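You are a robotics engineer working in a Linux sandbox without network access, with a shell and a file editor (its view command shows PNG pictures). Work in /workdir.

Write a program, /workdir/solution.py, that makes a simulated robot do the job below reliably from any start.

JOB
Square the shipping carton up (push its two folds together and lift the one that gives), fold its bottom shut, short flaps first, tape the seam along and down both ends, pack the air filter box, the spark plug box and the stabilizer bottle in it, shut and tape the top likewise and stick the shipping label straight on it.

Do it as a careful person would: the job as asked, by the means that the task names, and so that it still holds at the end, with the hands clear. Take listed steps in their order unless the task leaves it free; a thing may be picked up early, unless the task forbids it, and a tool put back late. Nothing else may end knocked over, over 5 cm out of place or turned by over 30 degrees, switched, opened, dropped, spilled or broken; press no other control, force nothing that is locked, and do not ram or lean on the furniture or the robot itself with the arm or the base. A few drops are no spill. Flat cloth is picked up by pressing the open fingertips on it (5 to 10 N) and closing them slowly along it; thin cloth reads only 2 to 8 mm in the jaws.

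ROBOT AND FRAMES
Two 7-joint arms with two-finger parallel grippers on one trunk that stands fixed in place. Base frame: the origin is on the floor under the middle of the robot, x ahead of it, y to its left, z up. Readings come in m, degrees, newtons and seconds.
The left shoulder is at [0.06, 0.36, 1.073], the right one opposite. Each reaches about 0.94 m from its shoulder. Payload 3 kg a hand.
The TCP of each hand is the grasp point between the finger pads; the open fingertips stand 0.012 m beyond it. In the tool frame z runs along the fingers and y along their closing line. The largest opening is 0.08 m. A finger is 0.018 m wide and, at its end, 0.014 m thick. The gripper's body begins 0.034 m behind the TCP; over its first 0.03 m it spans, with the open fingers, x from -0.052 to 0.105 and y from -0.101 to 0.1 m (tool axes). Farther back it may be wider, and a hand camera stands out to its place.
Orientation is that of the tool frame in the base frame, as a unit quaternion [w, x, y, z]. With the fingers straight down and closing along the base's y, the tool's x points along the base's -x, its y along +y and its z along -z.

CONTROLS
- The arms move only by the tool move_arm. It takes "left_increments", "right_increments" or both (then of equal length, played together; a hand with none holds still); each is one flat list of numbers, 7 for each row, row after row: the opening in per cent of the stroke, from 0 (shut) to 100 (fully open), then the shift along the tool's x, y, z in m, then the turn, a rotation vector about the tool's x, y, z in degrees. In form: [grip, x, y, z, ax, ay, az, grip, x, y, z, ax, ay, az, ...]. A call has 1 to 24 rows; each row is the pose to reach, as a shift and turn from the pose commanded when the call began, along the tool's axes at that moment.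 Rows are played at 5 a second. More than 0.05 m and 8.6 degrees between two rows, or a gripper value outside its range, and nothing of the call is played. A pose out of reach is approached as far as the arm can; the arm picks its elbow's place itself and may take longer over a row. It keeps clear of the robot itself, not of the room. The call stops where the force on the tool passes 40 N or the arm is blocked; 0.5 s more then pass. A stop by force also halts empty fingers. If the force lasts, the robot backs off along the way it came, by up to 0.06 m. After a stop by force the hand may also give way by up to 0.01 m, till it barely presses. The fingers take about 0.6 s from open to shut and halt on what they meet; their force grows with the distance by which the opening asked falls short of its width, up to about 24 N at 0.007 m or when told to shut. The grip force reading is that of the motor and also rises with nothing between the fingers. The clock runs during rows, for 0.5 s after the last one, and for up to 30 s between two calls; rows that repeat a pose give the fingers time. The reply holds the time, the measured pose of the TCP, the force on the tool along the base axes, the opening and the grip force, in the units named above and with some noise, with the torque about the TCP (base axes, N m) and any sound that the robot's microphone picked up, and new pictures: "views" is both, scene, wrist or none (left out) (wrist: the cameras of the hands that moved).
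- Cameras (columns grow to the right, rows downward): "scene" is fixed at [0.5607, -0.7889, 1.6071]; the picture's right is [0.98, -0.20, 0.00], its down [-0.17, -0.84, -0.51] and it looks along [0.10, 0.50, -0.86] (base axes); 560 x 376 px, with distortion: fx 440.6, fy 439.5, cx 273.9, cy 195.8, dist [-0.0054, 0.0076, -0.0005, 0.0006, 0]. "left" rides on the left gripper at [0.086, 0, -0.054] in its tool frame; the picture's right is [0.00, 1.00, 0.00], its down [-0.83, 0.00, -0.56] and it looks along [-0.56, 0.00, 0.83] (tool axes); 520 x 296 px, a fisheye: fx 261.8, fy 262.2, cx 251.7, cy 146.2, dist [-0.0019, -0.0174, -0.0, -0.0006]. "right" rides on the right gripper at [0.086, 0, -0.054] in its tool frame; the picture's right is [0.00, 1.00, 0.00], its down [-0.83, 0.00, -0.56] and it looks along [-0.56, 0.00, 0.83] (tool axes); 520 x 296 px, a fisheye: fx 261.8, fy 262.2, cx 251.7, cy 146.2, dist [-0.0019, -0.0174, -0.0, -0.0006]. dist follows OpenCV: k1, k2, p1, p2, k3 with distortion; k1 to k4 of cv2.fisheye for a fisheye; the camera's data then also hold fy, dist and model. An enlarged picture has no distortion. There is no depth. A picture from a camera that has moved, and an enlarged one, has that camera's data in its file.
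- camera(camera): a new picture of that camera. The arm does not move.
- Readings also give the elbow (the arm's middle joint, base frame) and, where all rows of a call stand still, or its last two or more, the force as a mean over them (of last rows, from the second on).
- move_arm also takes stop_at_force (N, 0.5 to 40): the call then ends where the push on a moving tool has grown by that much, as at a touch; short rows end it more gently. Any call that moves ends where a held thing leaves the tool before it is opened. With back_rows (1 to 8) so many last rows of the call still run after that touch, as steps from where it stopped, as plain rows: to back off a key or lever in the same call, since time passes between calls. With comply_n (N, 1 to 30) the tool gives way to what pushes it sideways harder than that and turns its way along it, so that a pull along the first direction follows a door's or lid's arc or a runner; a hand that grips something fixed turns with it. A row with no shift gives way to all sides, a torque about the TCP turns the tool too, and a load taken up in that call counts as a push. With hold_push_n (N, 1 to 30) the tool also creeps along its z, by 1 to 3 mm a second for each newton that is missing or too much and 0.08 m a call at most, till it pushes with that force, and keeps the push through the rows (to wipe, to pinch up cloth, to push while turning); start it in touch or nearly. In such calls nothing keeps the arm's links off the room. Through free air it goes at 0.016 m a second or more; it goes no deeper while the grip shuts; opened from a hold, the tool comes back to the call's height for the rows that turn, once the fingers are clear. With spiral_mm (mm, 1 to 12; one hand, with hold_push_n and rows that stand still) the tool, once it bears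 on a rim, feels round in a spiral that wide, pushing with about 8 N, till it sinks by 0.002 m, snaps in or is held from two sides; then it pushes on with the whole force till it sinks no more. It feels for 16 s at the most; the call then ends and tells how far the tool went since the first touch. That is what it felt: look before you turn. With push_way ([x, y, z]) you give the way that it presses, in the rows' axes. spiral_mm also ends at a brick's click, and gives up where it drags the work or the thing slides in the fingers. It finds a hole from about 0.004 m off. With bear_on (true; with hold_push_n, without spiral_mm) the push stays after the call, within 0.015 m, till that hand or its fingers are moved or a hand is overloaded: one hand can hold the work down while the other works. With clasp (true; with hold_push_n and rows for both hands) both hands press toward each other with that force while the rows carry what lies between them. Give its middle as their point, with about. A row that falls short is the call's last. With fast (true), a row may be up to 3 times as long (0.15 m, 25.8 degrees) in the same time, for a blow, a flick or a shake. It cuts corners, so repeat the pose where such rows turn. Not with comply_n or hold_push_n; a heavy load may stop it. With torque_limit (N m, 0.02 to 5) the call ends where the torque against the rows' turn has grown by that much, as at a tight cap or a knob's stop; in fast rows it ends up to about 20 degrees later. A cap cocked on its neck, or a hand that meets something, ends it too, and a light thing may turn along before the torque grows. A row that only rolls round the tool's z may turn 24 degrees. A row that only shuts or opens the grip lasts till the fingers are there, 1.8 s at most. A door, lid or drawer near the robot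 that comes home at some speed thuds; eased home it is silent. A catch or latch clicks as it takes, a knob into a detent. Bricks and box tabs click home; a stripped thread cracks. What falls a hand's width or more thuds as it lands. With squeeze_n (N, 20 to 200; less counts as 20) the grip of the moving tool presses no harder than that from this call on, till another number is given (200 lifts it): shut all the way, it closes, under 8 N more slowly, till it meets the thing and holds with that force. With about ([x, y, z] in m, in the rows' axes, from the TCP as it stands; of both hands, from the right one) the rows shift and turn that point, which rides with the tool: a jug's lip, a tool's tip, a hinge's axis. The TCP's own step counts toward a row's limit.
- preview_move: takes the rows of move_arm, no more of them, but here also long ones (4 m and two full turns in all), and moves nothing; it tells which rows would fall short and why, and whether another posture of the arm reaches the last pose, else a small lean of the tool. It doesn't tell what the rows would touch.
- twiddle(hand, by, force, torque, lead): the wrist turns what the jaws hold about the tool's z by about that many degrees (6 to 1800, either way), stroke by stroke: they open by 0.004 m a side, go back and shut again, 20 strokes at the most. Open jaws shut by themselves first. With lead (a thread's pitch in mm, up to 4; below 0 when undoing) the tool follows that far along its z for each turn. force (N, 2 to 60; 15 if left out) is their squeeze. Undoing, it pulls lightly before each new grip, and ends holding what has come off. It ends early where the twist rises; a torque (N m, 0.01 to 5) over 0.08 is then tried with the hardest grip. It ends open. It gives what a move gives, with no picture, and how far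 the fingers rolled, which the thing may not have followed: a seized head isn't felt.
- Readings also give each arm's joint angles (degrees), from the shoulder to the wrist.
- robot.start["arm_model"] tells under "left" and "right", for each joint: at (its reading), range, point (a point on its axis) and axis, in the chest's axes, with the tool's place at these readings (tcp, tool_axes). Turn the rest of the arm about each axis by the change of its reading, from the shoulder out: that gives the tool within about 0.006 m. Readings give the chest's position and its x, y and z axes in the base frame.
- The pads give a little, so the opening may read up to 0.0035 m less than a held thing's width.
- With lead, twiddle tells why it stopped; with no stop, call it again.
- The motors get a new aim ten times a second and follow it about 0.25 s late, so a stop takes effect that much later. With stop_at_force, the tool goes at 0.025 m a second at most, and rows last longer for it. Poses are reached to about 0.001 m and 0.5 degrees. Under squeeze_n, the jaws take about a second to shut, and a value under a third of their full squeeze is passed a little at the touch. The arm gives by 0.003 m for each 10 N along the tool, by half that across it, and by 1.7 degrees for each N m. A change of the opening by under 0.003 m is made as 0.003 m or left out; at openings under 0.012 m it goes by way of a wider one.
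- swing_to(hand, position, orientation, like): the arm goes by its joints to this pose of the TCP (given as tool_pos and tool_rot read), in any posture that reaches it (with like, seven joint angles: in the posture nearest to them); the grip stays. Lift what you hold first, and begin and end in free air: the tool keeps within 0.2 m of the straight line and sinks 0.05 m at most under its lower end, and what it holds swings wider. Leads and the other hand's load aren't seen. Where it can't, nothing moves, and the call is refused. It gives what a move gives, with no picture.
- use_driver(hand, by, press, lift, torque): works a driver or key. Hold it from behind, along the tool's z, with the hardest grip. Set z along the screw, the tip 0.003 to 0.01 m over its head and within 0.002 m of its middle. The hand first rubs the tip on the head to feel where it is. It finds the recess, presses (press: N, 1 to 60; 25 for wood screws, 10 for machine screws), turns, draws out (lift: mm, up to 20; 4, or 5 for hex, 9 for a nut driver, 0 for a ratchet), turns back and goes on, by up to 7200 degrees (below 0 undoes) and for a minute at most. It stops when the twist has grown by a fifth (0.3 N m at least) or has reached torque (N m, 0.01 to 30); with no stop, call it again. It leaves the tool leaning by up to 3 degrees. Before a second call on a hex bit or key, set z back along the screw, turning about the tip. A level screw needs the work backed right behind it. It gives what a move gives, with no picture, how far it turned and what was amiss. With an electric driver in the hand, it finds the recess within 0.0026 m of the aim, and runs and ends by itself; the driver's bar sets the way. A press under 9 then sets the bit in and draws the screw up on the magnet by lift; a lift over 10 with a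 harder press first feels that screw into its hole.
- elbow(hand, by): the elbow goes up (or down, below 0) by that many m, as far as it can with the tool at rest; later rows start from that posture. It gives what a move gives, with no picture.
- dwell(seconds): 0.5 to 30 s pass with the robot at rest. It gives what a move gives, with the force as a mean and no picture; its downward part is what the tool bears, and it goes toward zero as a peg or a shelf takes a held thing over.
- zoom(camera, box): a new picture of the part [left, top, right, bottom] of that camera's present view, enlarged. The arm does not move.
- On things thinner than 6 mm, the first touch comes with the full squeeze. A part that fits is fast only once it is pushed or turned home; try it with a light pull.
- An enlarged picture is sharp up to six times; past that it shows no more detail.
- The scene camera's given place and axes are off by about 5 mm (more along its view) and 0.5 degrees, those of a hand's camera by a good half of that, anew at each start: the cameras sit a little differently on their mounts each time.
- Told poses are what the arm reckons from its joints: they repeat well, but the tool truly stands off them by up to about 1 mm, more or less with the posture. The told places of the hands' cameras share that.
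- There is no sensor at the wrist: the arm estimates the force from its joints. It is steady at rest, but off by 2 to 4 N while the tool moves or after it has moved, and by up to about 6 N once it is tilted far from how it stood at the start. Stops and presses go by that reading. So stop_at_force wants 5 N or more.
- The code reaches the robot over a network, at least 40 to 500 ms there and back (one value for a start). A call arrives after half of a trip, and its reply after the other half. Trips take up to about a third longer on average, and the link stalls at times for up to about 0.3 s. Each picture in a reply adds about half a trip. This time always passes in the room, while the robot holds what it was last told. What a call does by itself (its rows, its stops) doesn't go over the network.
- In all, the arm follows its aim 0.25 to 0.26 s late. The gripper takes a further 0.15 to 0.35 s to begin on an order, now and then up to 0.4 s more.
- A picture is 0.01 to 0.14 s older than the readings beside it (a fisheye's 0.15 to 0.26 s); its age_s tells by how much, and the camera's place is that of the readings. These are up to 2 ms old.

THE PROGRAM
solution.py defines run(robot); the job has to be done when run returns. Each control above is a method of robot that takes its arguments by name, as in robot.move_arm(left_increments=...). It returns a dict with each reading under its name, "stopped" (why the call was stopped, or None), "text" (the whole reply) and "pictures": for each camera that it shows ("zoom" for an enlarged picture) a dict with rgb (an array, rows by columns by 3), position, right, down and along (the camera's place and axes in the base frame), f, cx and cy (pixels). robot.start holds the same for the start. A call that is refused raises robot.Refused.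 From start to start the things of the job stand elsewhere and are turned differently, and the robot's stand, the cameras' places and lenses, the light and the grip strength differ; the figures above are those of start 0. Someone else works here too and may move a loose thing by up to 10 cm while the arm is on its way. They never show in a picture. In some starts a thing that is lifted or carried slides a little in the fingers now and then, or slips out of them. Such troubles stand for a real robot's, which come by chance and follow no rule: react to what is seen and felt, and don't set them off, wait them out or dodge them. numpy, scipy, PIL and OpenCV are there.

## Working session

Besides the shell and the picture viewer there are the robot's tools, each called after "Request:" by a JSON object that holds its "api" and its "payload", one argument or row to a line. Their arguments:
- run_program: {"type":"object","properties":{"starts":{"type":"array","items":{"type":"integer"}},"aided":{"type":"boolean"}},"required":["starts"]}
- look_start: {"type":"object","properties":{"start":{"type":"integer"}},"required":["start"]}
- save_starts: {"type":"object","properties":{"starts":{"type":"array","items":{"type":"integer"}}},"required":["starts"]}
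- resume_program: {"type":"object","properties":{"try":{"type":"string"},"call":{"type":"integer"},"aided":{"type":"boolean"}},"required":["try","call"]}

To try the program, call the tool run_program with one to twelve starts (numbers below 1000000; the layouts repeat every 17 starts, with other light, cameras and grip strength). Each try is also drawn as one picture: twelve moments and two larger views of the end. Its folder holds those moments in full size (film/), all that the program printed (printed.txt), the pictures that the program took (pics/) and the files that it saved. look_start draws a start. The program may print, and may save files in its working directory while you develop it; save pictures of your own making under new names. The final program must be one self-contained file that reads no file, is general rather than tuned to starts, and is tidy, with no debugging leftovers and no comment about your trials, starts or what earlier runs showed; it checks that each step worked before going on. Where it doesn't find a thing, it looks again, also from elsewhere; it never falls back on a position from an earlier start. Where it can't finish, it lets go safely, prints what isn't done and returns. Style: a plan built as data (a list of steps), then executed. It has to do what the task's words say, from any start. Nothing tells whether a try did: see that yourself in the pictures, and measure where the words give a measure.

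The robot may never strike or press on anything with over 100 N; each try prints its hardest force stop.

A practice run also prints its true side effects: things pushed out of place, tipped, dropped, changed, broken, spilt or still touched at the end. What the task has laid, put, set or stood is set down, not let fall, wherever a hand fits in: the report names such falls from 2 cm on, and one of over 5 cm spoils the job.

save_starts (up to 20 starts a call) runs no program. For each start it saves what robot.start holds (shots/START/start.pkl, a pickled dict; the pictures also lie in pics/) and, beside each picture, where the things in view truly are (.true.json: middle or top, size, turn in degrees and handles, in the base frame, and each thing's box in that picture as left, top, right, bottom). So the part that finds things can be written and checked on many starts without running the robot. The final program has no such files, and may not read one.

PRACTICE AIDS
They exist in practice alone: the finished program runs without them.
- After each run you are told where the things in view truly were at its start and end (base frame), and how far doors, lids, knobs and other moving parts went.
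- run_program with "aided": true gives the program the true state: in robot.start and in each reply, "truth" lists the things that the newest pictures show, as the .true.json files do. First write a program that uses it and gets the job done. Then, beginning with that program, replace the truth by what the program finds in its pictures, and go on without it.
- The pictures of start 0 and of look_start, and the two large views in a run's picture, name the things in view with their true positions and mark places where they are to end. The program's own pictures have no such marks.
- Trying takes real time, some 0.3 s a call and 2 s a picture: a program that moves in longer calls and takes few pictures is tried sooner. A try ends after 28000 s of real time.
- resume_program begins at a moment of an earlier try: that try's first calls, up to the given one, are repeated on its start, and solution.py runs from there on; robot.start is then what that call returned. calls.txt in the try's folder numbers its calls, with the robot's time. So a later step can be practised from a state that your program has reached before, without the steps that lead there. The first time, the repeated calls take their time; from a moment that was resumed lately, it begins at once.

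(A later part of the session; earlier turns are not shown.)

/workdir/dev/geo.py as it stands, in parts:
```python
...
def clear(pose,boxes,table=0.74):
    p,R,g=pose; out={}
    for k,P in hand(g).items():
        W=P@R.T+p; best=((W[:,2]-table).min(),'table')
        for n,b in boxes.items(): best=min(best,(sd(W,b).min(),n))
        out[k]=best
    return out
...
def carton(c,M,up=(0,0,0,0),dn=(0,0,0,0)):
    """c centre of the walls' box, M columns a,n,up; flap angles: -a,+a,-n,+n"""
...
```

View /workdir/v/a.png

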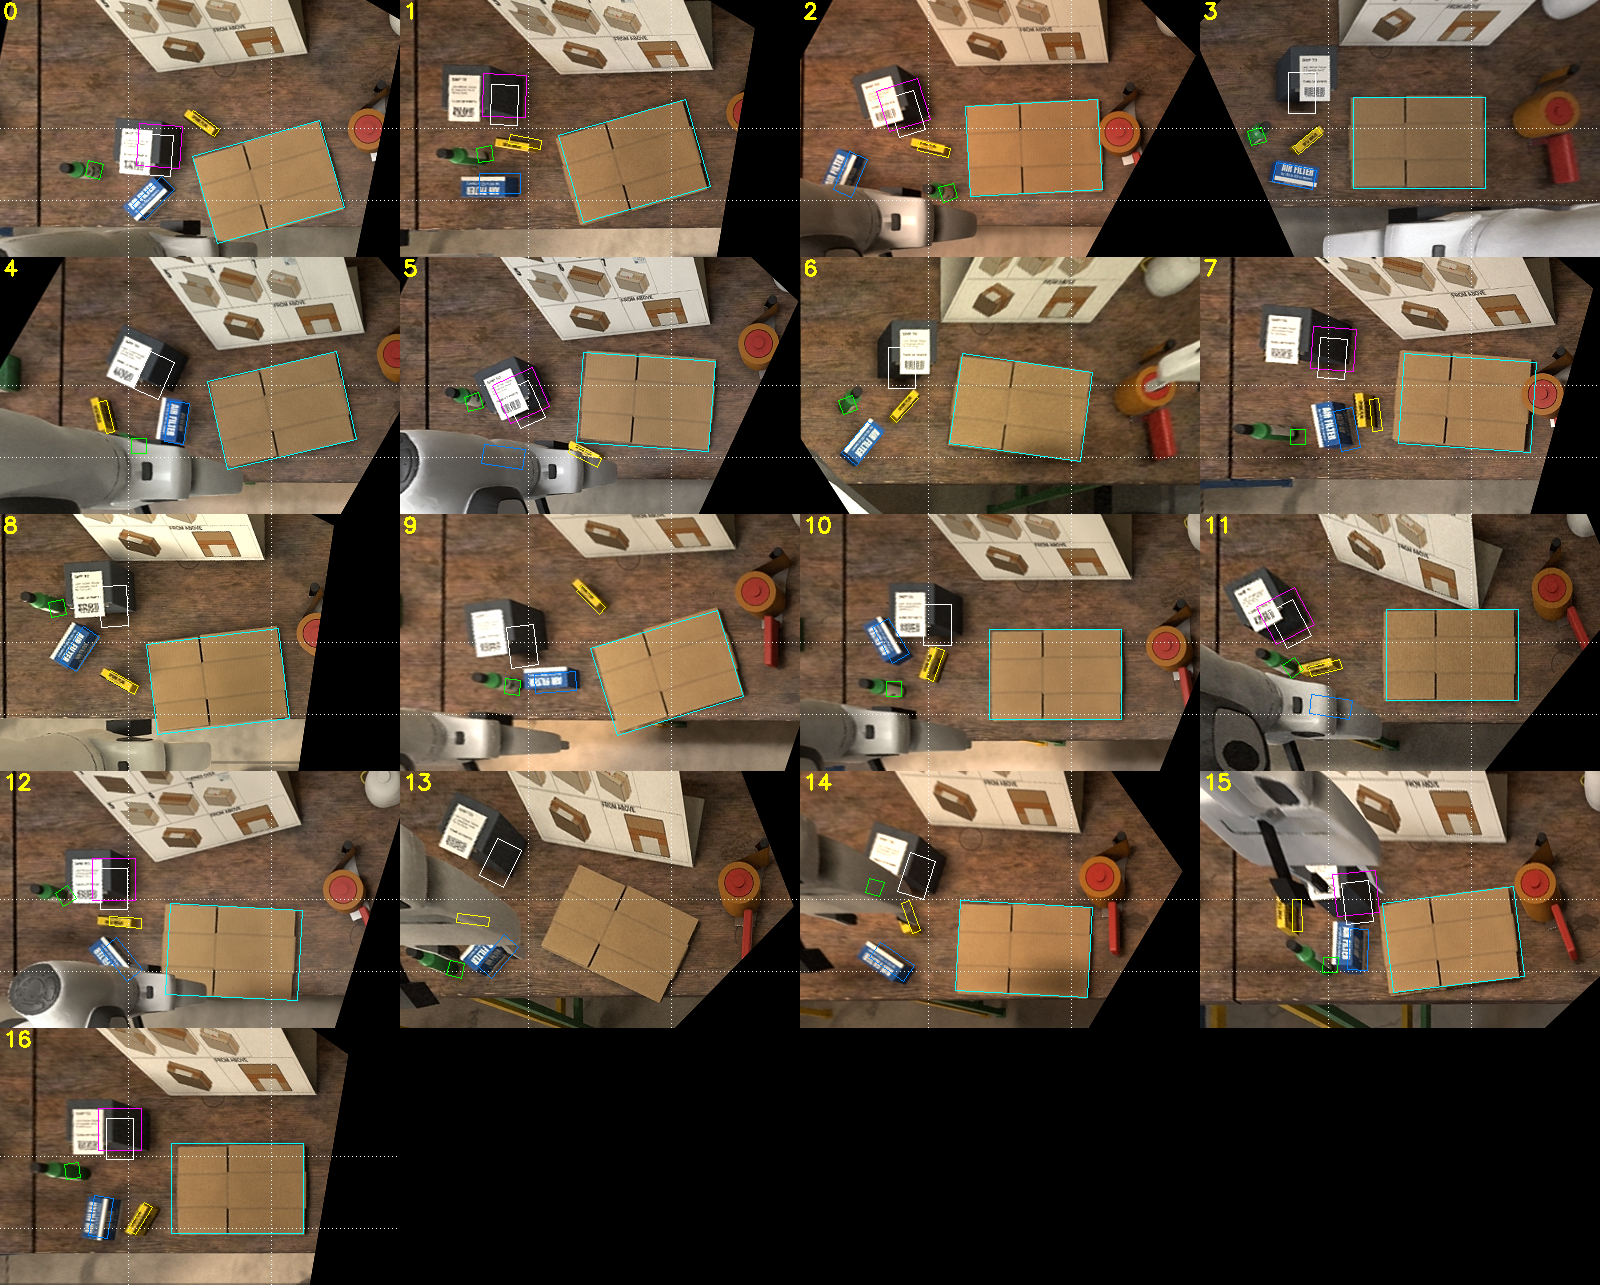

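```bash
mkdir -p /workdir/src; cd /workdir/src
cat > a_base.py <<'E'
"""Set up a shipping carton, pack it, tape it shut and label it, with two arms."""
import itertools
from collections import namedtuple

import cv2
import numpy as np
from scipy.optimize import least_squares
from scipy.spatial.transform import Rotation

X, Y, Z = np.eye(3)
HANDS = ("left", "right")
TABLE = 0.74


class Trouble(Exception):
    """A step did not go as it should."""


# ---------------------------------------------------------------- geometry

Pose = namedtuple("Pose", "p R grip", defaults=[None])
Box = namedtuple("Box", "c R half")


def unit(v):
    return np.asarray(v, float) / np.linalg.norm(v)


def cos_sin(degrees):
    return np.cos(np.radians(degrees)), np.sin(np.radians(degrees))


def blend(u, v, degrees):
    """The direction u, leant toward v by so many degrees."""
    c, s = cos_sin(degrees)
    return u * c + v * s


def heading(degrees):
    return blend(X, Y, degrees)


def bearing(v):
    return float(np.degrees(np.arctan2(v[1], v[0])))


def wrap(degrees, period=360):
    return (degrees + period / 2) % period - period / 2


def from_vector(v):
    return cv2.Rodrigues(np.asarray(v, float))[0]


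def to_vector(R):
    return Rotation.from_matrix(R).as_rotvec()


def rot(axis, degrees):
    return from_vector(unit(axis) * np.radians(degrees))


def angle_between(A, B):
    return float(np.degrees(np.arccos(np.clip((np.trace(A.T @ B) - 1) / 2, -1, 1))))


def aim(z, x):
    """The tool frame with the fingers along z and the camera on the side of x."""
    z = unit(z)
    x = unit(x - z * (x @ z))
    return np.column_stack([x, np.cross(z, x), z])


def level(yaw):
    return np.column_stack([heading(yaw), heading(yaw + 90), Z])


def shifted(pose, by):
    return pose._replace(p=pose.p + by)


def backed(pose, distance):
    return shifted(pose, -distance * pose.R[:, 2])


def gripping(pose, grip):
    return pose._replace(grip=grip)


def at_height(p, z):
    return np.array([p[0], p[1], z])


def distance_to(box, points):
    """Signed distance of each point from a box."""
    d = np.abs((points - box.c) @ box.R) - box.half
    return np.linalg.norm(np.maximum(d, 0), axis=-1) + np.minimum(d.max(-1), 0)


DOWN = aim(-Z, -X)
E
cat > c_arm.py <<'E'


# ---------------------------------------------------------------- the arms

class Arm:
    """Kinematics of one arm, to foresee whether it can follow a path."""

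    def __init__(self, start, hand):
        model = start["arm_model"][hand]
        chest = np.array(start["chest position"])
        self.zero = np.array(model["at"], float)
        self.low, self.high = np.array(model["range"], float).T
        self.points = np.array(model["point"]) + chest
        self.axes = np.array([unit(a) for a in model["axis"]])
        self.tcp = np.array(model["tcp"]) + chest
        self.tool = np.array(model["tool_axes"]).T
        self.shoulder = self.points[1]

    def forward(self, q):
        R, t, points, axes = np.eye(3), np.zeros(3), [], []
        for p, a, turn in zip(self.points, self.axes, np.radians(q - self.zero)):
            points.append(R @ p + t)
            axes.append(R @ a)
            R = R @ from_vector(a * turn)
            t = points[-1] - R @ p
        return R @ self.tcp + t, R @ self.tool, np.array(points), np.array(axes)

    def solve(self, pose, q, rounds=20):
        """Joint angles for a pose, reached from q, and how far they miss it."""
        middle, half = (self.high + self.low) / 2, (self.high - self.low) / 2
        for i in range(rounds + 1):
            p, R, points, axes = self.forward(q)
            miss = np.r_[pose.p - p, 0.3 * cv2.Rodrigues(pose.R @ R.T)[0].ravel()]
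            if i == rounds or (i > 2 and miss @ miss < 1e-7):
                return q, np.linalg.norm(miss)
            J = np.vstack([np.cross(axes, p - points).T, 0.3 * axes.T])
            u = (q - middle) / half
            weighted = J.T / (1 + (25 * np.maximum(np.abs(u) - 0.8, 0)) ** 2)[:, None]
            inverse = weighted @ np.linalg.inv(J @ weighted + 1e-4 * np.eye(6))
            away = -0.15 * u ** 7
            step = inverse @ (miss - J @ away) + away
            step *= min(1, 0.25 / (np.abs(step).max() + 1e-9))
            q = np.clip(q + np.degrees(step), self.low + 1, self.high - 1)

    def room(self, q):
        """Degrees left to the nearest joint limit or to the outstretched elbow."""
        return min((q - self.low).min(), (self.high - q).min(), q[3] - 35)

    def follow(self, poses, q):
        """The postures along a path, or None where the arm would fall short."""
        postures = []
        for pose in poses:
            q, miss = self.solve(pose, q)
            if miss > 0.002:
                return None
            postures.append(q)
        return postures

    def postures(self, pose):
        """Some different ways to stand at a pose, with the elbow up."""
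        found = []
        azimuth = bearing(pose.p - self.shoulder)
        for swivel, roll in itertools.product((0, 50, -50), (-150, -45, 60)):
            seed = np.array([azimuth - swivel, 45, swivel, 100, 0, 70, roll], float)
            q, miss = self.solve(pose, seed, 60)
            if miss < 0.002 and all(np.abs(q - other).max() > 15 for other in found):
                found.append(q)
        return found

    def links(self, q):
        """Centres of balls of 6 cm radius that stand for the forearm and the wrist."""
        p, R, points, _ = self.forward(q)
        return np.vstack([np.linspace(points[3], points[5], 5), p - 0.2 * R[:, 2]])


def slab(front, back, pitch):
    """Points on the skin between two rectangles, each (x0, x1, y0, y1, z)."""
    points = []
    layers = int(abs(back[4] - front[4]) / pitch) + 2
    for k, (x0, x1, y0, y1, z) in enumerate(np.linspace(front, back, layers)):
        xs = np.linspace(x0, x1, int((x1 - x0) / pitch) + 2)
        ys = np.linspace(y0, y1, int((y1 - y0) / pitch) + 2)
        points += [(x, y, z) for x in xs for y in ys
                   if k in (0, layers - 1) or x in (x0, x1) or y in (y0, y1)]
    return np.array(points)


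FINGERTIP = np.array([0.009, 0, 0.0123])
FINGER = np.vstack([
    slab((-.009, .009, 0, .014, .0123), (-.009, .009, 0, .014, -.006), 0.01),
    slab((-.009, .009, .008, .014, -.006), (-.0105, .0105, .012, .026, -.024), 0.01),
    slab((-.0105, .0105, .012, .026, -.03), (-.0105, .0105, .012, .026, -.034), 0.02)])
HOUSING = np.vstack([
    slab((-.016, .016, -.096, .096, -.034), (-.021, .021, -.102, .102, -.05), 0.017),
    slab((-.021, .021, -.102, .102, -.062), (-.027, .027, -.1, .1, -.12), 0.02),
    slab((-.052, -.028, -.022, .022, -.042), (-.052, -.028, -.022, .022, -.085), 0.02),
    slab((-.013, .013, -.013, .013, .013), (-.013, .013, -.013, .013, -.013), 0.015)
    @ rot(Y, -34).T + [.093, 0, -.065],
    np.linspace([.03, 0, -.092], [.08, 0, -.07], 5),
    [0.047 * heading(a) - h * Z for a in range(0, 360, 30) for h in (.125, .145, .17)]])


def half_gap(grip):
    return grip * 0.0004


def grip_for(gap):
    return float(np.clip(gap / 0.0008, 0, 100))


def fingers(grip):
    finger = FINGER + half_gap(grip) * Y
    return np.vstack([finger, finger * [1, -1, 1]])


def placed(points, pose):
    return points @ pose.R.T + pose.p


def hand_shape(grip):
    return np.vstack([HOUSING, fingers(grip)])


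def clearance(points, boxes):
    """The least distance of the points from the boxes."""
    points = np.reshape(points, (-1, 3))
    return min([distance_to(box, points).min() for box in boxes], default=1.0)


def between(a, b, step, turn):
    """How many rows it takes from one pose to the next."""
    rows = max(np.linalg.norm(b.p - a.p) / step, angle_between(a.R, b.R) / turn)
    return max(1, int(np.ceil(rows - 1e-3)))


def interpolate(a, b, rows):
    turn = to_vector(a.R.T @ b.R)
    return [Pose(a.p + (b.p - a.p) * f, a.R @ from_vector(turn * f), b.grip)
            for f in np.arange(1, rows + 1) / rows]


def densify(path, step=0.04, turn=10):
    dense = list(path[:1])
    for a, b in zip(path, path[1:]):
        dense += interpolate(a, b, between(a, b, step, turn))
    return dense


def tilt_and_twist(R):
    """A tool frame as a tilt out of the plumb (a rotation vector) and a twist about it."""
    axis = np.cross(-Z, R[:, 2])
    tilt = axis / (np.linalg.norm(axis) + 1e-12) * np.arccos(np.clip(-R[2, 2], -1, 1))
    return tilt, bearing(from_vector(-tilt) @ R[:, 0])


def glide(a, b, long_way):
    """Poses from a to b with the fingers kept downward, twisting the short or the long way."""
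    (tilt0, twist0), (tilt1, twist1) = tilt_and_twist(a.R), tilt_and_twist(b.R)
    twist = wrap(twist1 - twist0)
    if long_way:
        twist -= 360 * np.sign(twist)
    turn = np.hypot(twist, np.degrees(np.linalg.norm(tilt1 - tilt0)))
    rows = int(max(np.linalg.norm(b.p - a.p) / 0.04, turn / 7.5)) + 1
    return [Pose(a.p + (b.p - a.p) * f,
                 from_vector(tilt0 + (tilt1 - tilt0) * f) @ aim(-Z, heading(twist0 + twist * f)), b.grip)
            for f in np.arange(1, rows + 1) / rows]


class Rig:
    """The robot, moved by poses in the base frame."""

    def __init__(self, robot):
        self.robot = robot
        self.reading = dict(robot.start)
        self.arms = {hand: Arm(robot.start, hand) for hand in HANDS}
        self.told = {hand: self.pose(hand)._replace(grip=grip_for(self.gap(hand))) for hand in HANDS}
        self.load = {hand: np.zeros((0, 3)) for hand in HANDS}
        self.heard = ""

    def call(self, control, **arguments):
        try:
            reply = getattr(self.robot, control)(**arguments)
        except self.robot.Refused as refusal:
            raise Trouble(f"{control} was refused: {refusal}") from None
        self.reading.update(reply)
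        self.heard += "".join(line for line in reply["text"].splitlines() if line.startswith("heard"))
        return reply

    def pose(self, hand):
        w, x, y, z = self.reading[hand + "_tool_rot"]
        return Pose(np.array(self.reading[hand + "_tool_pos"]), Rotation.from_quat([x, y, z, w]).as_matrix())

    def force(self, hand):
        return np.array(self.reading[hand + "_ft_force"])

    def gap(self, hand):
        return self.reading[hand + "_finger_gap"]

    def joints(self, hand):
        return np.array(self.reading[hand + "_joint angles"], float)

    def miss(self, hand):
        """How far the tool stands from where it was told to, in m and in degrees."""
        told, pose = self.told[hand], self.pose(hand)
        return np.linalg.norm(pose.p - told.p), angle_between(pose.R, told.R)

    def settle(self, hand):
        self.told[hand] = self.pose(hand)._replace(grip=self.told[hand].grip)

    def dwell(self, seconds):
        self.call("dwell", seconds=seconds)

    def play(self, rows, **options):
        """Play rows of poses; True where a touch that was asked for ended them."""
        count = len(next(iter(rows.values())))
        size = -(-count // -(-count // 24))
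        for first in range(0, count, size):
            arguments = {}
            for hand, poses in rows.items():
                p, R, _ = self.told[hand]
                arguments[hand + "_increments"] = [
                    float(v) for row in poses[first:first + size]
                    for v in (row.grip, *R.T @ (row.p - p), *np.degrees(to_vector(R.T @ row.R)))]
            stopped = self.call("move_arm", views="none", **arguments, **options)["stopped"]
            short = []
            for hand, poses in rows.items():
                self.told[hand] = poses[first:first + size][-1]
                distance, angle = self.miss(hand)
                if stopped or distance > 0.03 or angle > 8:
                    self.settle(hand)
                    short.append(hand)
            if stopped and "stop_at_force" in options:
                return True
            if short:
                raise Trouble(f"the {' and '.join(short)} arm stopped short ({stopped or 'out of reach'})")
        return False

    def move(self, left=None, right=None, step=0.018, turn=8, hold=1, **options):
        """Move one hand or both in step through waypoints, at so many m and degrees a row."""
        paths = {hand: [path] if isinstance(path, Pose) else list(path)
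                 for hand, path in zip(HANDS, (left, right)) if path is not None}
        rows = {hand: [self.told[hand]] for hand in paths}
        for i in range(max(map(len, paths.values()))):
            goals = {hand: path[min(i, len(path) - 1)] for hand, path in paths.items()}
            count = max(between(rows[hand][-1], goal, step, turn) for hand, goal in goals.items())
            for hand, goal in goals.items():
                last = rows[hand][-1]
                rows[hand] += interpolate(last, goal if goal.grip is not None else gripping(goal, last.grip), count)
        return self.play({hand: r[1:] + r[-1:] * hold for hand, r in rows.items()}, **options)

    def set_grip(self, grip, *hands):
        self.move(**{hand: gripping(self.told[hand], grip) for hand in hands}, hold=4)

    def outline(self, hand, pose):
        return placed(np.vstack([hand_shape(pose.grip), self.load[hand]]), pose)

    def other_hand(self, hand):
        """Boxes round the other hand and its wrist."""
        p, R, _ = self.told[HANDS[hand == "left"]]
        return [Box(p - 0.06 * R[:, 2], R, np.array([0.05, 0.12, 0.09])),
                Box(p - 0.07 * R[:, 2] + 0.06 * R[:, 0], R, np.array([0.07, 0.035, 0.05])),
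                Box(p - 0.22 * R[:, 2], R, np.array([0.08, 0.08, 0.08]))]

    def ease(self, hand, poses, q, boxes):
        """Degrees of room that the arm keeps along poses; negative if it cannot follow them."""
        arm = self.arms[hand]
        postures = arm.follow(poses, q)
        if postures is None:
            return -1
        links = np.vstack([arm.links(q) for q in postures[::2]])
        if min(clearance(links, boxes), links[:, 2].min() - TABLE) < 0.055:
            return -1
        return min(arm.room(q) for q in postures[len(postures) // 8:])

    def routes(self, hand, goal, boxes):
        """Free ways to a goal, up, across and down: the lowest for either sense of twist."""
        here = self.told[hand]
        boxes = boxes + self.other_hand(hand)
        ends = min(clearance(self.outline(hand, gripping(pose, goal.grip)), boxes) for pose in (here, goal))
        for long_way in (False, True):
            for z in np.arange(min(here.p[2], goal.p[2]), 1.22, 0.03):
                a, b = (Pose(at_height(pose.p, max(z, pose.p[2])), pose.R, goal.grip) for pose in (here, goal))
                across = glide(a, b, long_way)
                points = np.vstack([self.outline(hand, pose) for pose in [a] + across])
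                if clearance(points, boxes) > min(0.025, ends - 0.002) and points[:, 2].min() > TABLE + 0.02:
                    yield [gripping(a, here.grip)] + across + [goal]
                    break

    def travel(self, hand, goal, boxes, then=()):
        """Go to a goal clear of the boxes, in a posture in which the arm can go on through `then`."""
        goal = goal if goal.grip is not None else gripping(goal, self.told[hand].grip)
        after = densify([goal, *then])
        routes = list(self.routes(hand, goal, boxes))
        best, room = None, 0
        for route in routes:
            ease = self.ease(hand, densify([self.told[hand]] + route) + after, self.joints(hand), boxes)
            if ease > room + 4 * (best is not None):
                best, room = route, ease
            if room > 12:
                break
        if room < 6:
            best = self.swing(hand, goal, after, boxes, room) or best
        if best is None:
            raise Trouble(f"the {hand} arm finds no way to {np.round(goal.p, 2)}")
        near = backed(gripping(best[-1]._replace(R=DOWN), goal.grip), min(0.04, best[-2].p[2] - goal.p[2]))
        self.move(**{hand: best[:-1] + [goal._replace(p=near.p)] + interpolate(goal._replace(p=near.p), goal, 3)},
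                  step=0.045, turn=8.4)
        distance, angle = self.miss(hand)
        if distance > 0.002 or angle > 0.8:
            self.settle(hand)
            self.move(**{hand: goal})
            if self.miss(hand)[0] > 0.005:
                raise Trouble(f"the {hand} arm does not reach {np.round(goal.p, 2)}")

    def swing(self, hand, goal, after, boxes, to_beat):
        """Change to a better posture high over the table; gives the way from there to the goal."""
        here, arm = self.told[hand], self.arms[hand]
        inward = unit(at_height(arm.shoulder - goal.p, 0))
        high = Pose(at_height(goal.p + 0.08 * inward, max(1.1, goal.p[2])), goal.R, goal.grip)
        rest = [high, goal._replace(p=at_height(goal.p, max(1.0, goal.p[2]))), goal]
        options = [(self.ease(hand, densify(rest) + after, q, boxes), tuple(q)) for q in arm.postures(high)]
        room, q = max(options, default=(-1, None))
        if room <= to_beat + 2:
            return None
        inward = unit(at_height(arm.shoulder - here.p, 0))
        self.move(**{hand: [here._replace(p=at_height(here.p, max(1.0, here.p[2]))),
                            here._replace(p=at_height(here.p + 0.05 * inward, max(1.1, here.p[2])))]}, step=0.04)
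        x, y, z, w = map(float, Rotation.from_matrix(high.R).as_quat())
        self.call("swing_to", hand=hand, position=high.p.tolist(), orientation=[w, x, y, z], like=list(map(float, q)))
        self.settle(hand)
        return rest
E
cat > d_carton.py <<'E'


# ---------------------------------------------------------------- the carton

CARD = 0.0033
HALF = np.array([0.11, 0.075, 0.0505])
OUTER = HALF + [CARD, CARD, 0.0017]
FLAP = 0.076
TUBE = HALF[2] + FLAP
SHORT, LONG = (0, 1), (2, 3)


class Carton:
    """The squared carton.

    Its axes are a along it, n across it and u toward the end that is being worked on.  `flaps`
    and `far_flaps` hold the angles at that end and at the other one, for the sides -a, +a, -n
    and +n: 0 in line with the wall, 90 shut, below 0 bent outward.
    """

    def __init__(self, c, M, flaps=(0, 0, 0, 0), far_flaps=(0, 0, 0, 0)):
        self.c, self.M = np.array(c, float), M
        self.flaps, self.far_flaps = np.array(flaps, float), np.array(far_flaps, float)
        self.a, self.n, self.u = M.T
        self.yaw = bearing(self.a)

    def posed(self, c, M):
        """The same carton resting on the table over c."""
        below = OUTER[2] if M[2, 2] > 0 and self.far_flaps.min() > 80 else TUBE
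        return Carton(at_height(c, TABLE + np.abs(M[2]) @ [*OUTER[:2], below]), M, self.flaps, self.far_flaps)

    def folded(self, which, angles):
        flaps = self.flaps.copy()
        flaps[list(which)] = angles
        return Carton(self.c, self.M, flaps, self.far_flaps)

    def outward(self, k):
        return (-self.a, self.a, -self.n, self.n)[k]

    def flap(self, k, angle=None, end=1):
        """Middle of the hinge, direction from it to the free edge, and the outer face's normal."""
        if angle is None:
            angle = (self.flaps if end > 0 else self.far_flaps)[k]
        out, up = self.outward(k), end * self.u
        hinge = self.c + HALF[k // 2] * out + (0.0445, HALF[2])[k // 2] * up
        return hinge, blend(up, -out, angle), blend(out, up, angle)

    def panels(self):
        """Boxes for the four walls, the four flaps and the four far flaps."""
        boxes = []
        for k in range(4):
            out = self.outward(k)
            boxes.append(Box(self.c + (HALF[k // 2] + CARD / 2) * out, np.column_stack([self.u, out, np.cross(self.u, out)]),
                             np.array([(0.0445, HALF[2])[k // 2], CARD / 2, HALF[1 - k // 2]])))
        for end, k in itertools.product((1, -1), range(4)):
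            hinge, along, normal = self.flap(k, end=end)
            length = (0.078, FLAP)[k // 2]
            boxes.append(Box(hinge + along * length / 2 + normal * CARD / 2,
                             np.column_stack([along, normal, np.cross(along, normal)]),
                             np.array([length / 2, CARD / 2, HALF[1 - k // 2] - 0.003])))
        return boxes

    def bulk(self):
        """Boxes to steer round."""
        return [Box(self.c, self.M, OUTER)] + self.panels()[4:]


def edge_at(point, R, grip):
    """The pose that puts the fingertips' edge on the camera's side at a point."""
    return Pose(point - R @ FINGERTIP, R, grip)


def touching(point, normal, R, grip):
    """The pose in which the foremost corners of the fingertips lie on a face, at a point."""
    corners = np.array([(x, side * (half_gap(grip) + y), z) for x in (-.009, .009) for side in (-1, 1)
                        for y in (0, .014) for z in (0.0123, 0)]) @ R.T
    heights = corners @ normal
    weights = np.exp((heights.min() - heights) / 0.001)
    spot = weights @ corners / weights.sum()
    return Pose(point - spot - normal * (heights.min() - spot @ normal), R, grip)


def pushing(carton, k, angle, radius, lean, camera, grip=100):
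    """Fingertips on the outer face of a flap, `radius` from its hinge, leaning outward."""
    hinge, along, normal = carton.flap(k, angle)
    R = aim(-blend(Z, carton.outward(k), lean), camera)
    return touching(hinge + radius * along + CARD * normal, normal, R, grip)


def spreading(carton, k, angle):
    """Fingertips against the inner face of a flap, near its free edge."""
    hinge, along, _ = carton.flap(k, angle)
    out = carton.outward(k)
    return edge_at(hinge + 0.058 * along, aim(-blend(Z, out, 25), out), 60)


def edge_pinch(carton, k, angle, camera, grip, aside=0.0):
    """The jaws over the free edge of a flap."""
    hinge, along, normal = carton.flap(k, angle)
    return Pose(hinge + (FLAP - 0.014) * along + CARD / 2 * normal + aside * camera, aim(-along, camera), grip)


def end_pinch(carton, k, end, angle, radius, slant, grip, depth=0.011):
    """The jaws over the side edge of a long flap, their lowest corner `radius` from its hinge."""
    hinge, along, normal = carton.flap(k, angle)
    c, s = cos_sin(slant)
    p = hinge + (0.107 - depth) * end + (radius + 0.0123 * s + 0.009 * c) * along + CARD / 2 * normal
    return Pose(p, aim(-blend(end, along, slant), along), grip)


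def carried(pose, carton, path):
    """The poses of a hand that holds the carton as it goes through the given places."""
    return [Pose(to.c + to.M @ carton.M.T @ (pose.p - carton.c), to.M @ carton.M.T @ pose.R, pose.grip) for to in path]
E
cat > /workdir/build.py <<'E'
import sys,glob
# build.py [dev files...] : concatenates src/*.py (and dev snippets) into solution.py
txt=''.join(open(f).read() for f in sorted(glob.glob('/workdir/src/[a-z]_*.py')))
for f in sys.argv[1:]: txt+='\n\n'+open(f).read()
open('/workdir/solution.py','w').write(txt); compile(txt,'solution.py','exec'); print(txt.count('\n'),'lines')
E
cat > /workdir/dev/dbg.py <<'E'
np.set_printoptions(precision=4, suppress=True, linewidth=170)
TRUTH={}; FRESH={}
_call=Rig.call
def _take(r):
    t=r.get('truth')
    if t:
        if isinstance(t,dict): t=t.get('things',[])
        FRESH.clear(); FRESH.update({x['name'].replace('shipping carton ',''):x for x in t}); TRUTH.update(FRESH)
def _c(self,control,**a):
    r=_call(self,control,**a); _take(r)
    for l in r['text'].splitlines():
        if l.startswith('heard'): print('   **',l)
    if r.get('stopped'): print('   STOP',r['stopped'],round(self.reading['clock'],1))
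    if control=='swing_to': print('   swing',a['hand'],np.round(a['like']),'->',self.joints(a['hand']).round())
    return r
Rig.call=_c
def show(g,tag='',cam=None):
    if cam: g.call('camera',camera=cam)
    o=f"{tag} t={g.reading['clock']:.0f}"
    for h in HANDS: o+=f" | {h[0]} e{np.round((g.pose(h).p-g.told[h].p)*1000)} {g.miss(h)[1]:.1f} F{g.force(h).round(0)} g{g.gap(h)*1000:.1f} q{g.joints(h).round().astype(int)}"
    print(o)
    if cam:
        c,w=FRESH.get('shipping carton'),FRESH.get('back wall')
        print('    ',' '.join(f"{''.join(w[0] for w in n.split())}={t['now']:.0f}" for n,t in sorted(FRESH.items()) if 'now' in t),*([(np.array(c['centre'])+w['centre'])/2,c['yaw'],c['tilt']] if c and w else []))
def goods(): print('    ',[(k[:3],v['centre'],v['yaw'],v['tilt']) for k,v in FRESH.items() if k[:3] in('air','spa','sta') or k=='shipping label'])
def true_carton(flaps,far,z=0.7922):
    c,w=TRUTH['shipping carton'],TRUTH['back wall']; p=(np.array(c['centre'])+w['centre'])/2; y=c['yaw']
    y=wrap(y,180) if abs(wrap(y,180))<45 else wrap(y+90,180)-90
    return Carton(at_height(p,z),level(y),flaps,far)
def tbox(n):
    t=TRUTH[n]; return Box(np.array(t['centre']),level(t['yaw']),np.array(t['size'])/2)
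E
cat > /tmp/e.py <<'E'
def box_grasp(top,yaw,pitch,grip): u=heading(yaw); return Pose(np.array(top)+0.002*Z,aim(-blend(Z,-u,pitch),u),grip)
def drop(K,w,x,s,z,ph,rho):
    l=np.cross(Z,w); return Pose(at_height(K.c,z)+x*w+s*l,rot(w,rho)@aim(-blend(Z,-w,ph),w),0)
def run(robot):
    g=Rig(robot); K=Carton([0.67,-0.26,0.7922],level(0),(-43,-43,-47,-47),(90,)*4)
    fixed=[Box(np.array([0.889,0.025,0.7775]),level(-108),np.array([.06,.06,.04]))]
    B=K.bulk()+fixed
    g.travel('left',Pose(np.array([0.5,0.42,1.05]),DOWN,100),B)
    def pick(h,P):
        g.travel(h,shifted(P,0.06*Z),B,[P,shifted(P,0.15*Z)]); g.move(**{h:P}); g.set_grip(0,h); show(g,'gripped'); g.move(**{h:shifted(gripping(P,0),0.06*Z)})
        g.load[h]=slab((-.06,.06,-.03,.03,.06),(-.06,.06,-.03,.03,0),.03)
    def pack(P,gr):
        g.travel('right',shifted(P,0.18*Z),B,[P]); g.move(right=shifted(P,0.02*Z)); show(g,'over','right')
        g.move(right=P,step=0.005,stop_at_force=6); show(g,'down'); g.set_grip(gr,'right'); g.load['right']=np.zeros((0,3))
        g.move(right=shifted(g.told['right'],0.18*Z)); show(g,'packed','right'); goods()
    pick('right',box_grasp([0.626,0.103,0.772],235,16,95))
    pack(drop(K,-Y,0.008,-0.025,0.793,18,-20),82)
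    pick('right',box_grasp([0.751,0.049,0.766],20,16,70))
    pack(drop(K,-Y,0.008,0.038,0.793,18,25),50)
    g.travel('right',Pose(np.array([0.55,-0.4,1.05]),DOWN,100),B)
    P=Pose(np.array([0.834,0.151,0.810]),aim(-blend(Z,-X,20),-X),80); pick('left',P)
    P=Pose(np.array([0.62,0.08,0.8095]),P.R,0); g.travel('left',shifted(P,0.03*Z),B); g.move(left=P,step=0.008); g.set_grip(80,'left'); g.load['left']=np.zeros((0,3))
    g.move(left=shifted(g.told['left'],0.06*Z)); g.travel('left',Pose(np.array([0.5,0.42,1.05]),DOWN,100),B)
    pick('right',Pose(np.array([0.62,0.08,0.810]),aim(-blend(Z,-heading(20),16),heading(20)),70))
    pack(drop(K,-Y,0.004,0.01,0.816,16,0),60)
    K=true_carton(K.flaps,K.far_flaps); B=K.bulk()+fixed
    def W(h,ths,gr):
        k,cam=(3,-X) if h=='left' else (2,X)
        return [edge_pinch(K,k,t,cam,gr,0.06) for t in ths]
    for h in('right','left'): g.travel(h,backed(W(h,[-47],50)[0],0.05),B,W(h,[-47,10],0))
    g.move(**{h:W(h,[-47],50) for h in HANDS}); g.set_grip(0,*HANDS); show(g,'pinched','scene')
    g.move(**{h:W(h,np.linspace(-47,0,8),0) for h in HANDS},turn=5,hold=5); show(g,'raised','scene')
    g.move(**{h:W(h,[-8,-15],0) for h in HANDS},turn=5); g.set_grip(50,*HANDS); show(g,'open','scene')
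    g.move(**{h:backed(g.told[h],0.06) for h in HANDS}); show(g,'free','right')
E
cd /workdir; python3 build.py dev/dbg.py /tmp/e.py
```

```text
613 lines
```

Request:
{"api": "resume_program", "payload": {
  "try": "054_start14",
  "call": 177,
  "aided": true
}}

```text
start 14: the program crashed; ended at 515 s after 49 calls; force stops 0; side effects: none; picture: runs/055_start14/film.png
truly, at the start (base frame, m): shipping carton middle [0.665, -0.193, 0.742], turned -93.0 degrees; air filter box middle [0.626, 0.103, 0.756], turned 55.0 degrees; shipping carton inside top [0.62, -0.191, 0.818], turned -93.0 degrees; spark plug box middle [0.751, 0.049, 0.753], turned 20.0 degrees; stabilizer bottle middle [0.834, 0.151, 0.779], turned 73.0 degrees; shipping label middle [0.865, 0.033, 0.815], turned -108.0 degrees; shipping carton back bottom flap middle [0.568, -0.338, 0.751], turned to 0.0 degrees (shut 90.0, open 0.0); shipping carton front bottom flap middle [0.576, -0.189, 0.742], turned to 0.0 degrees (shut 90.0, open 0.0); shipping carton left bottom flap middle [0.581, -0.154, 0.748], turned to 0.0 degrees (shut 90.0, open 0.0); shipping carton back wall middle [0.657, -0.343, 0.751], turned to 178.0 degrees (shut 90.0, open 0.0); shipping carton right bottom flap middle [0.571, -0.374, 0.744], turned to -0.0 degrees (shut 90.0, open 0.0); shipping carton left wall middle [0.666, -0.158, 0.748], turned to 2.0 degrees (shut 90.0, open 0.0); shipping carton right wall middle [0.655, -0.378, 0.744], turned to 2.0 degrees (shut 90.0, open 0.0); shipping carton back top flap middle [0.746, -0.347, 0.751], turned to 0.0 degrees (shut 90.0, open 0.0); shipping carton front top flap middle [0.753, -0.198, 0.742], turned to 0.0 degrees (shut 90.0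, open 0.0); shipping carton left top flap middle [0.751, -0.162, 0.748], turned to 0.0 degrees (shut 90.0, open 0.0)
truly, at the end (base frame, m): shipping carton middle [0.67, -0.183, 0.792], turned 0.0 degrees; air filter box middle [0.632, -0.27, 0.763], turned 91.0 degrees; spark plug box middle [0.721, -0.27, 0.76], turned -90.0 degrees; stabilizer bottle middle [0.68, -0.27, 0.783], turned -36.0 degrees; shipping label middle [0.865, 0.033, 0.815], turned -108.0 degrees; shipping carton back top flap middle [0.67, -0.364, 0.869], turned to -47.1 degrees (shut 90.0, open 0.0); shipping carton back wall middle [0.67, -0.336, 0.792], turned to 90.1 degrees (shut 90.0, open 0.0); shipping carton right top flap middle [0.808, -0.259, 0.867], turned to -42.9 degrees (shut 90.0, open 0.0); red tape gun middle [0.801, -0.509, 0.769], turned 1.0 degrees; shipping carton right wall middle [0.782, -0.259, 0.792], turned to 89.9 degrees (shut 90.0, open 0.0); shipping carton back bottom flap middle [0.67, -0.298, 0.742], turned to 90.2 degrees (shut 90.0, open 0.0); shipping carton right bottom flap middle [0.744, -0.259, 0.746], turned to 89.9 degrees (shut 90.0, open 0.0); shipping carton left top flap middle [0.532, -0.26, 0.867], turned to -42.6 degrees (shut 90.0, open 0.0); shipping carton left wall middle [0.558, -0.26, 0.792], turned to 89.9 degrees (shut 90.0, open 0.0); shipping carton left bottom flap middle [0.596, -0.26, 0.746], turned to 89.9 degrees (shut 90.0, open 0.0); shipping carton front bottom flap middle [0.67, -0.221, 0.742], turned to 90.1 degrees (shut 90.0, open 0.0)
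truly, parts that move: shipping carton back bottom flap turns from 90 (shut) to 0 (open) degrees: 0 at the start, 0 to 90.2 on the way, 90.2 at the end; shipping carton front bottom flap turns from 90 (shut) to 0 (open) degrees: 0 at the start, 0 to 90.2 on the way, 90.1 at the end; shipping carton left bottom flap turns from 90 (shut) to 0 (open) degrees: 0 at the start, 0 to 89.9 on the way, 89.9 at the end; shipping carton back wall turns from 90 (shut) to 0 (open) degrees: 178 at the start, 90.1 to 178 on the way, 90.1 at the end; shipping carton right bottom flap turns from 90 (shut) to 0 (open) degrees: -0 at the start, -0 to 89.9 on the way, 89.9 at the end; shipping carton left wall turns from 90 (shut) to 0 (open) degrees: 2 at the start, 2 to 89.9 on the way, 89.9 at the end; shipping carton right wall turns from 90 (shut) to 0 (open) degrees: 2 at the start, 2 to 89.9 on the way, 89.9 at the end; shipping carton back top flap turns from 90 (shut) to 0 (open) degrees: 0 at the start, -87.4 to 0.7 on the way, -47.1 at the end
27 113 -36  12 -35]
packed t=456 | l e[-1. -1. -0.] 0.3 F[ 0. -0.  0.] g80.0 q[-60 -25  49 139  22  60 -25] | r e[-0. -0.  1.] 0.4 F[1. 1. 2.] g39.8 q[ 32  19 -22 116 -33  30 -47]
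     bbf=90 btf=-47 bw=90 fbf=90 ftf=-47 ltf=-43 lw=90 rbf=90 rtf=-43 rw=90 [ 0.67   -0.2595  0.792 ] 0.0 90
     [('air', [0.632, -0.27, 0.763], 91.0, 0), ('spa', [0.721, -0.27, 0.76], -90.0, 0), ('sta', [0.834, 0.151, 0.779], 73.0, 0), ('shi', [0.865, 0.033, 0.815], -108.0, 0)]
gripped t=468 | l e[ 1. -1.  6.] 0.5 F[2. 0. 8.] g25.0 q[ -6  63  32  72 -52  38  43] | r e[-1.  1.  1.] 0.2 F[1. 1. 1.] g79.8 q[ 22  -9 -26 131  -5  57  -1]
gripped t=494 | l e[-1.  0. -0.] 0.3 F[ 0. -1. -1.] g80.0 q[-52 -22  42 139  17  59 -21] | r e[2. 0. 5.] 0.6 F[-0.  1. 12.] g25.0 q[  38   43    0   99  -14   22 -150]
over t=504 | l e[-0.  0. -0.] 0.4 F[-1. -1. -1.] g80.0 q[-52 -22  42 139  17  59 -21] | r e[-0. -0.  0.] 0.3 F[ 0.  0. -1.] g25.0 q[ 30  36 -20 107  -6  43 -72]
     bbf=90 btf=-47 bw=90 fbf=90 ftf=-47 lbf=90 ltf=-43 lw=90 rbf=90 rtf=-43 rw=90 [ 0.67   -0.2595  0.792 ] 0.0 90
   STOP stopped in row 5 (right hand): the force on the tool changed by as much as was asked; the commanded pose now lies on the row's line, as far along as the tool got 505.5
down t=506 | l e[-0.  0. -0.] 0.4 F[-1. -1. -0.] g80.0 q[-52 -22  42 139  17  59 -21] | r e[0. 0. 0.] 0.0 F[1. 0. 2.] g25.0 q[ 30  38 -20 107  -6  41 -71]
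packed t=510 | l e[-0.  0. -0.] 0.4 F[-1. -1. -0.] g80.0 q[-52 -22  42 139  17  59 -21] | r e[-0.  1. -0.] 0.0 F[0. 1. 0.] g48.1 q[ 31  21 -20 103 -10  61 -73]
     bbf=90 btf=-47 bw=90 fbf=90 ftf=-47 lbf=90 ltf=-43 lw=90 rbf=90 rtf=-43 rw=90 [ 0.67   -0.2595  0.792 ] 0.0 90
     [('air', [0.632, -0.27, 0.763], 91.0, 0), ('spa', [0.721, -0.27, 0.76], -90.0, 0), ('sta', [0.68, -0.27, 0.783], -36.0, 0), ('shi', [0.865, 0.033, 0.815], -108.0, 0)]
Traceback (most recent call last):
  File "solution.py", line 609, in run
    for h in('right','left'): g.travel(h,backed(W(h,[-47],50)[0],0.05),B,W(h,[-47,10],0))
                              ~~~~~~~~^^^^^^^^^^^^^^^^^^^^^^^^^^^^^^^^^^^^^^^^^^^^^^^^^^^
  File "solution.py", line 404, in travel
    raise Trouble(f"the {hand} arm finds no way to {np.round(goal.p, 2)}")
<run_path>.Trouble: the left arm finds no way to [ 0.61 -0.1   0.92]
```

```bash
cd /workdir; head -12 runs/055_start14/printed.txt | cut -c1-250; tail -3 runs/055_start14/calls.txt; cat > dev/off.py <<'E'
import glob,pickle,time
exec(''.join(open(f).read() for f in sorted(glob.glob('/workdir/src/[a-z]_*.py'))))
np.set_printoptions(precision=3, suppress=True, linewidth=170)
class Fake:
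    class Refused(Exception): pass
    def __init__(s,n): s.start=pickle.load(open(f'/workdir/shots/{n}/start.pkl','rb'))
G=Rig(Fake(14))
def feas(h,poses,boxes=(),q=False):
    d=densify(poses); o=[(round(G.ease(h,d,q0,list(boxes))),tuple(int(v) for v in q0.round())) for q0 in G.arms[h].postures(poses[0])]
    b=max(o,default=(-9,None)); return b if q else b[0]
def clr(poses,boxes): return round(1000*min(clearance(placed(hand_shape(p.grip),p),boxes) for p in densify(poses)))
def low(poses): return round(min(placed(hand_shape(p.grip),p)[:,2].min() for p in densify(poses)),3)
E
cat > /tmp/s2.py <<'E'
exec(open('/workdir/dev/off.py').read())
def ep(K,k,t,cam,aside,sl):
    hinge,al,nm=K.flap(k,t); return Pose(hinge+(FLAP-0.014)*al+CARD/2*nm+aside*X,aim(-blend(al,-X,sl),cam),0)
for cx,cy in((0.67,-0.26),(0.65,-0.33)):
  K=Carton([cx,cy,0.7922],level(0))
  for cam in(X,-X):
    for sl in(0,20,35):
      for top in(-10,5):
        print(cx,cy,cam,sl,top,feas('left',[ep(K,3,t,cam,-0.06,sl) for t in(-47,top)],q=True),feas('right',[ep(K,2,t,cam,0.06,0) for t in(-47,top)]))
E
time python3 /tmp/s2.py
```

```text
gripped t=412 | l e[-1. -0. -0.] 0.4 F[1. 1. 1.] g80.0 q[-60 -25  50 139  22  60 -25] | r e[ 0.  0. -0.] 0.2 F[ 1.  0. -0.] g50.4 q[ 45  70  -9  50   4  77 -16]
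   swing right [ 24.   7. -10. 103. -12.  93. -78.] -> [ 28.   8. -14. 103. -11.  93. -79.]
over t=424 | l e[-1. -0. -0.] 0.4 F[-2. -0.  0.] g80.0 q[-60 -25  50 139  22  60 -25] | r e[ 0. -0. -0.] 0.4 F[-0. -1.  0.] g50.4 q[ 20  41  -8  96  -9  66 -75]
     bbf=90 btf=-47 bw=90 fbf=90 ftf=-47 lbf=90 ltf=-42 lw=90 rbf=90 rtf=-43 rw=90 [ 0.67   -0.2595  0.792 ] 0.0 90
down t=425 | l e[-1. -0. -0.] 0.4 F[-2. -0.  0.] g80.0 q[-60 -25  50 139  22  60 -25] | r e[ 0. -0.  0.] 0.4 F[ 0. -0.  0.] g50.4 q[ 19  43  -8  96  -9  65 -75]
packed t=430 | l e[-1. -0. -0.] 0.4 F[-1. -0. -0.] g80.0 q[-60 -25  50 139  22  60 -25] | r e[-0. -0.  1.] 0.6 F[-0.  0. -0.] g65.4 q[ 20  27  -7  93 -10  83 -77]
     bbf=90 btf=-47 bw=90 fbf=90 ftf=-47 lbf=90 ltf=-42 lw=90 rbf=90 rtf=-43 rw=90 [ 0.67   -0.2595  0.792 ] 0.0 90
     [('air', [0.632, -0.27, 0.763], 91.0, 0), ('spa', [0.751, 0.049, 0.753], 20.0, 0), ('shi', [0.865, 0.033, 0.815], -108.0, 0)]
gripped t=439 | l e[-1. -0. -0.] 0.4 F[ 2.  0. -1.] g80.0 q[-60 -25  49 139  22  60 -25] | r e[ 1. -1. -1.] 0.2 F[1. 0. 2.] g24.8 q[  22   65   12   67  -23   35 -157]
over t=450 | l e[-1. -0. -0.] 0.4 F[-0. -0. -0.] g80.0 q[-60 -25  49 139  22  60 -25] | r e[ 0. -1.  1.] 0.3 F[0. 0. 1.] g24.8 q[ 34  39 -26 114 -36  13 -36]
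     bbf=90 btf=-47 bw=90 fbf=90 ftf=-47 lbf=90 ltf=-42 lw=90 rbf=90 rtf=-43 rw=90 [ 0.67   -0.2595  0.792 ] 0.0 90
down t=451 | l e[-1. -0. -0.] 0.4 F[-0. -0. -0.] g80.0 q[-60 -25  49 139  22  60 -25] | r e[ 0. -1.  0.] 0.4 F[1. 1. 1.] g24.8 q[ 34  42 -27 113 -36  12 -35]
224 510.3 s move_arm
225 510.3 s camera
226 515.3 s move_arm
0.67 -0.26 [1. 0. 0.] 0 -10 (41, (-6, 57, 53, 101, 4, 15, -162)) 26
0.67 -0.26 [1. 0. 0.] 0 5 (16, (1, 51, 45, 100, 28, 17, -179)) 26
0.67 -0.26 [1. 0. 0.] 20 -10 (20, (6, 51, 37, 108, -17, -13, -132)) 26
0.67 -0.26 [1. 0. 0.] 20 5 (20, (6, 51, 37, 108, -17, -13, -132)) 26
0.67 -0.26 [1. 0. 0.] 35 -10 (12, (106, 87, -77, 104, 145, 45, -192)) 26
0.67 -0.26 [1. 0. 0.] 35 5 (12, (106, 87, -77, 104, 145, 45, -192)) 26
0.67 -0.26 [-1. -0. -0.] 0 -10 (41, (19, 42, 24, 97, 57, 26, -15)) 55
0.67 -0.26 [-1. -0. -0.] 0 5 (16, (19, 42, 24, 97, 57, 26, -15)) 55
0.67 -0.26 [-1. -0. -0.] 20 -10 (45, (65, 42, -25, 98, 112, 26, -40)) 55
0.67 -0.26 [-1. -0. -0.] 20 5 (40, (43, 39, 2, 96, 105, 14, -47)) 55
0.67 -0.26 [-1. -0. -0.] 35 -10 (22, (74, 46, -33, 95, 143, 17, -61)) 55
0.67 -0.26 [-1. -0. -0.] 35 5 (22, (74, 46, -33, 95, 143, 17, -61)) 55
0.65 -0.33 [1. 0. 0.] 0 -10 (25, (24, 48, 26, 90, 51, 22, -186)) 25
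0.65 -0.33 [1. 0. 0.] 0 5 (-1, (24, 48, 26, 90, 51, 22, -186)) 25
0.65 -0.33 [1. 0. 0.] 20 -10 (21, (19, 52, 32, 100, -5, -12, -137)) 25
0.65 -0.33 [1. 0. 0.] 20 5 (20, (19, 52, 32, 100, -5, -12, -137)) 25
0.65 -0.33 [1. 0. 0.] 35 -10 (24, (23, 51, 25, 83, -141, 8, 4)) 25
0.65 -0.33 [1. 0. 0.] 35 5 (24, (23, 51, 25, 83, -141, 8, 4)) 25
0.65 -0.33 [-1. -0. -0.] 0 -10 (25, (26, 47, 24, 90, 53, 23, -8)) 54
0.65 -0.33 [-1. -0. -0.] 0 5 (-1, (64, 49, -28, 87, 90, 46, -17)) 54
0.65 -0.33 [-1. -0. -0.] 20 -10 (42, (54, 45, -5, 88, 103, 12, -36)) 54
0.65 -0.33 [-1. -0. -0.] 20 5 (20, (54, 45, -5, 88, 103, 12, -36)) 54
0.65 -0.33 [-1. -0. -0.] 35 -10 (24, (75, 52, -29, 83, 141, 8, -55)) 54
0.65 -0.33 [-1. -0. -0.] 35 5 (24, (75, 52, -29, 83, 141, 8, -55)) 54
real	0m2.734s
user	0m2.764s
sys	0m0.074s
```

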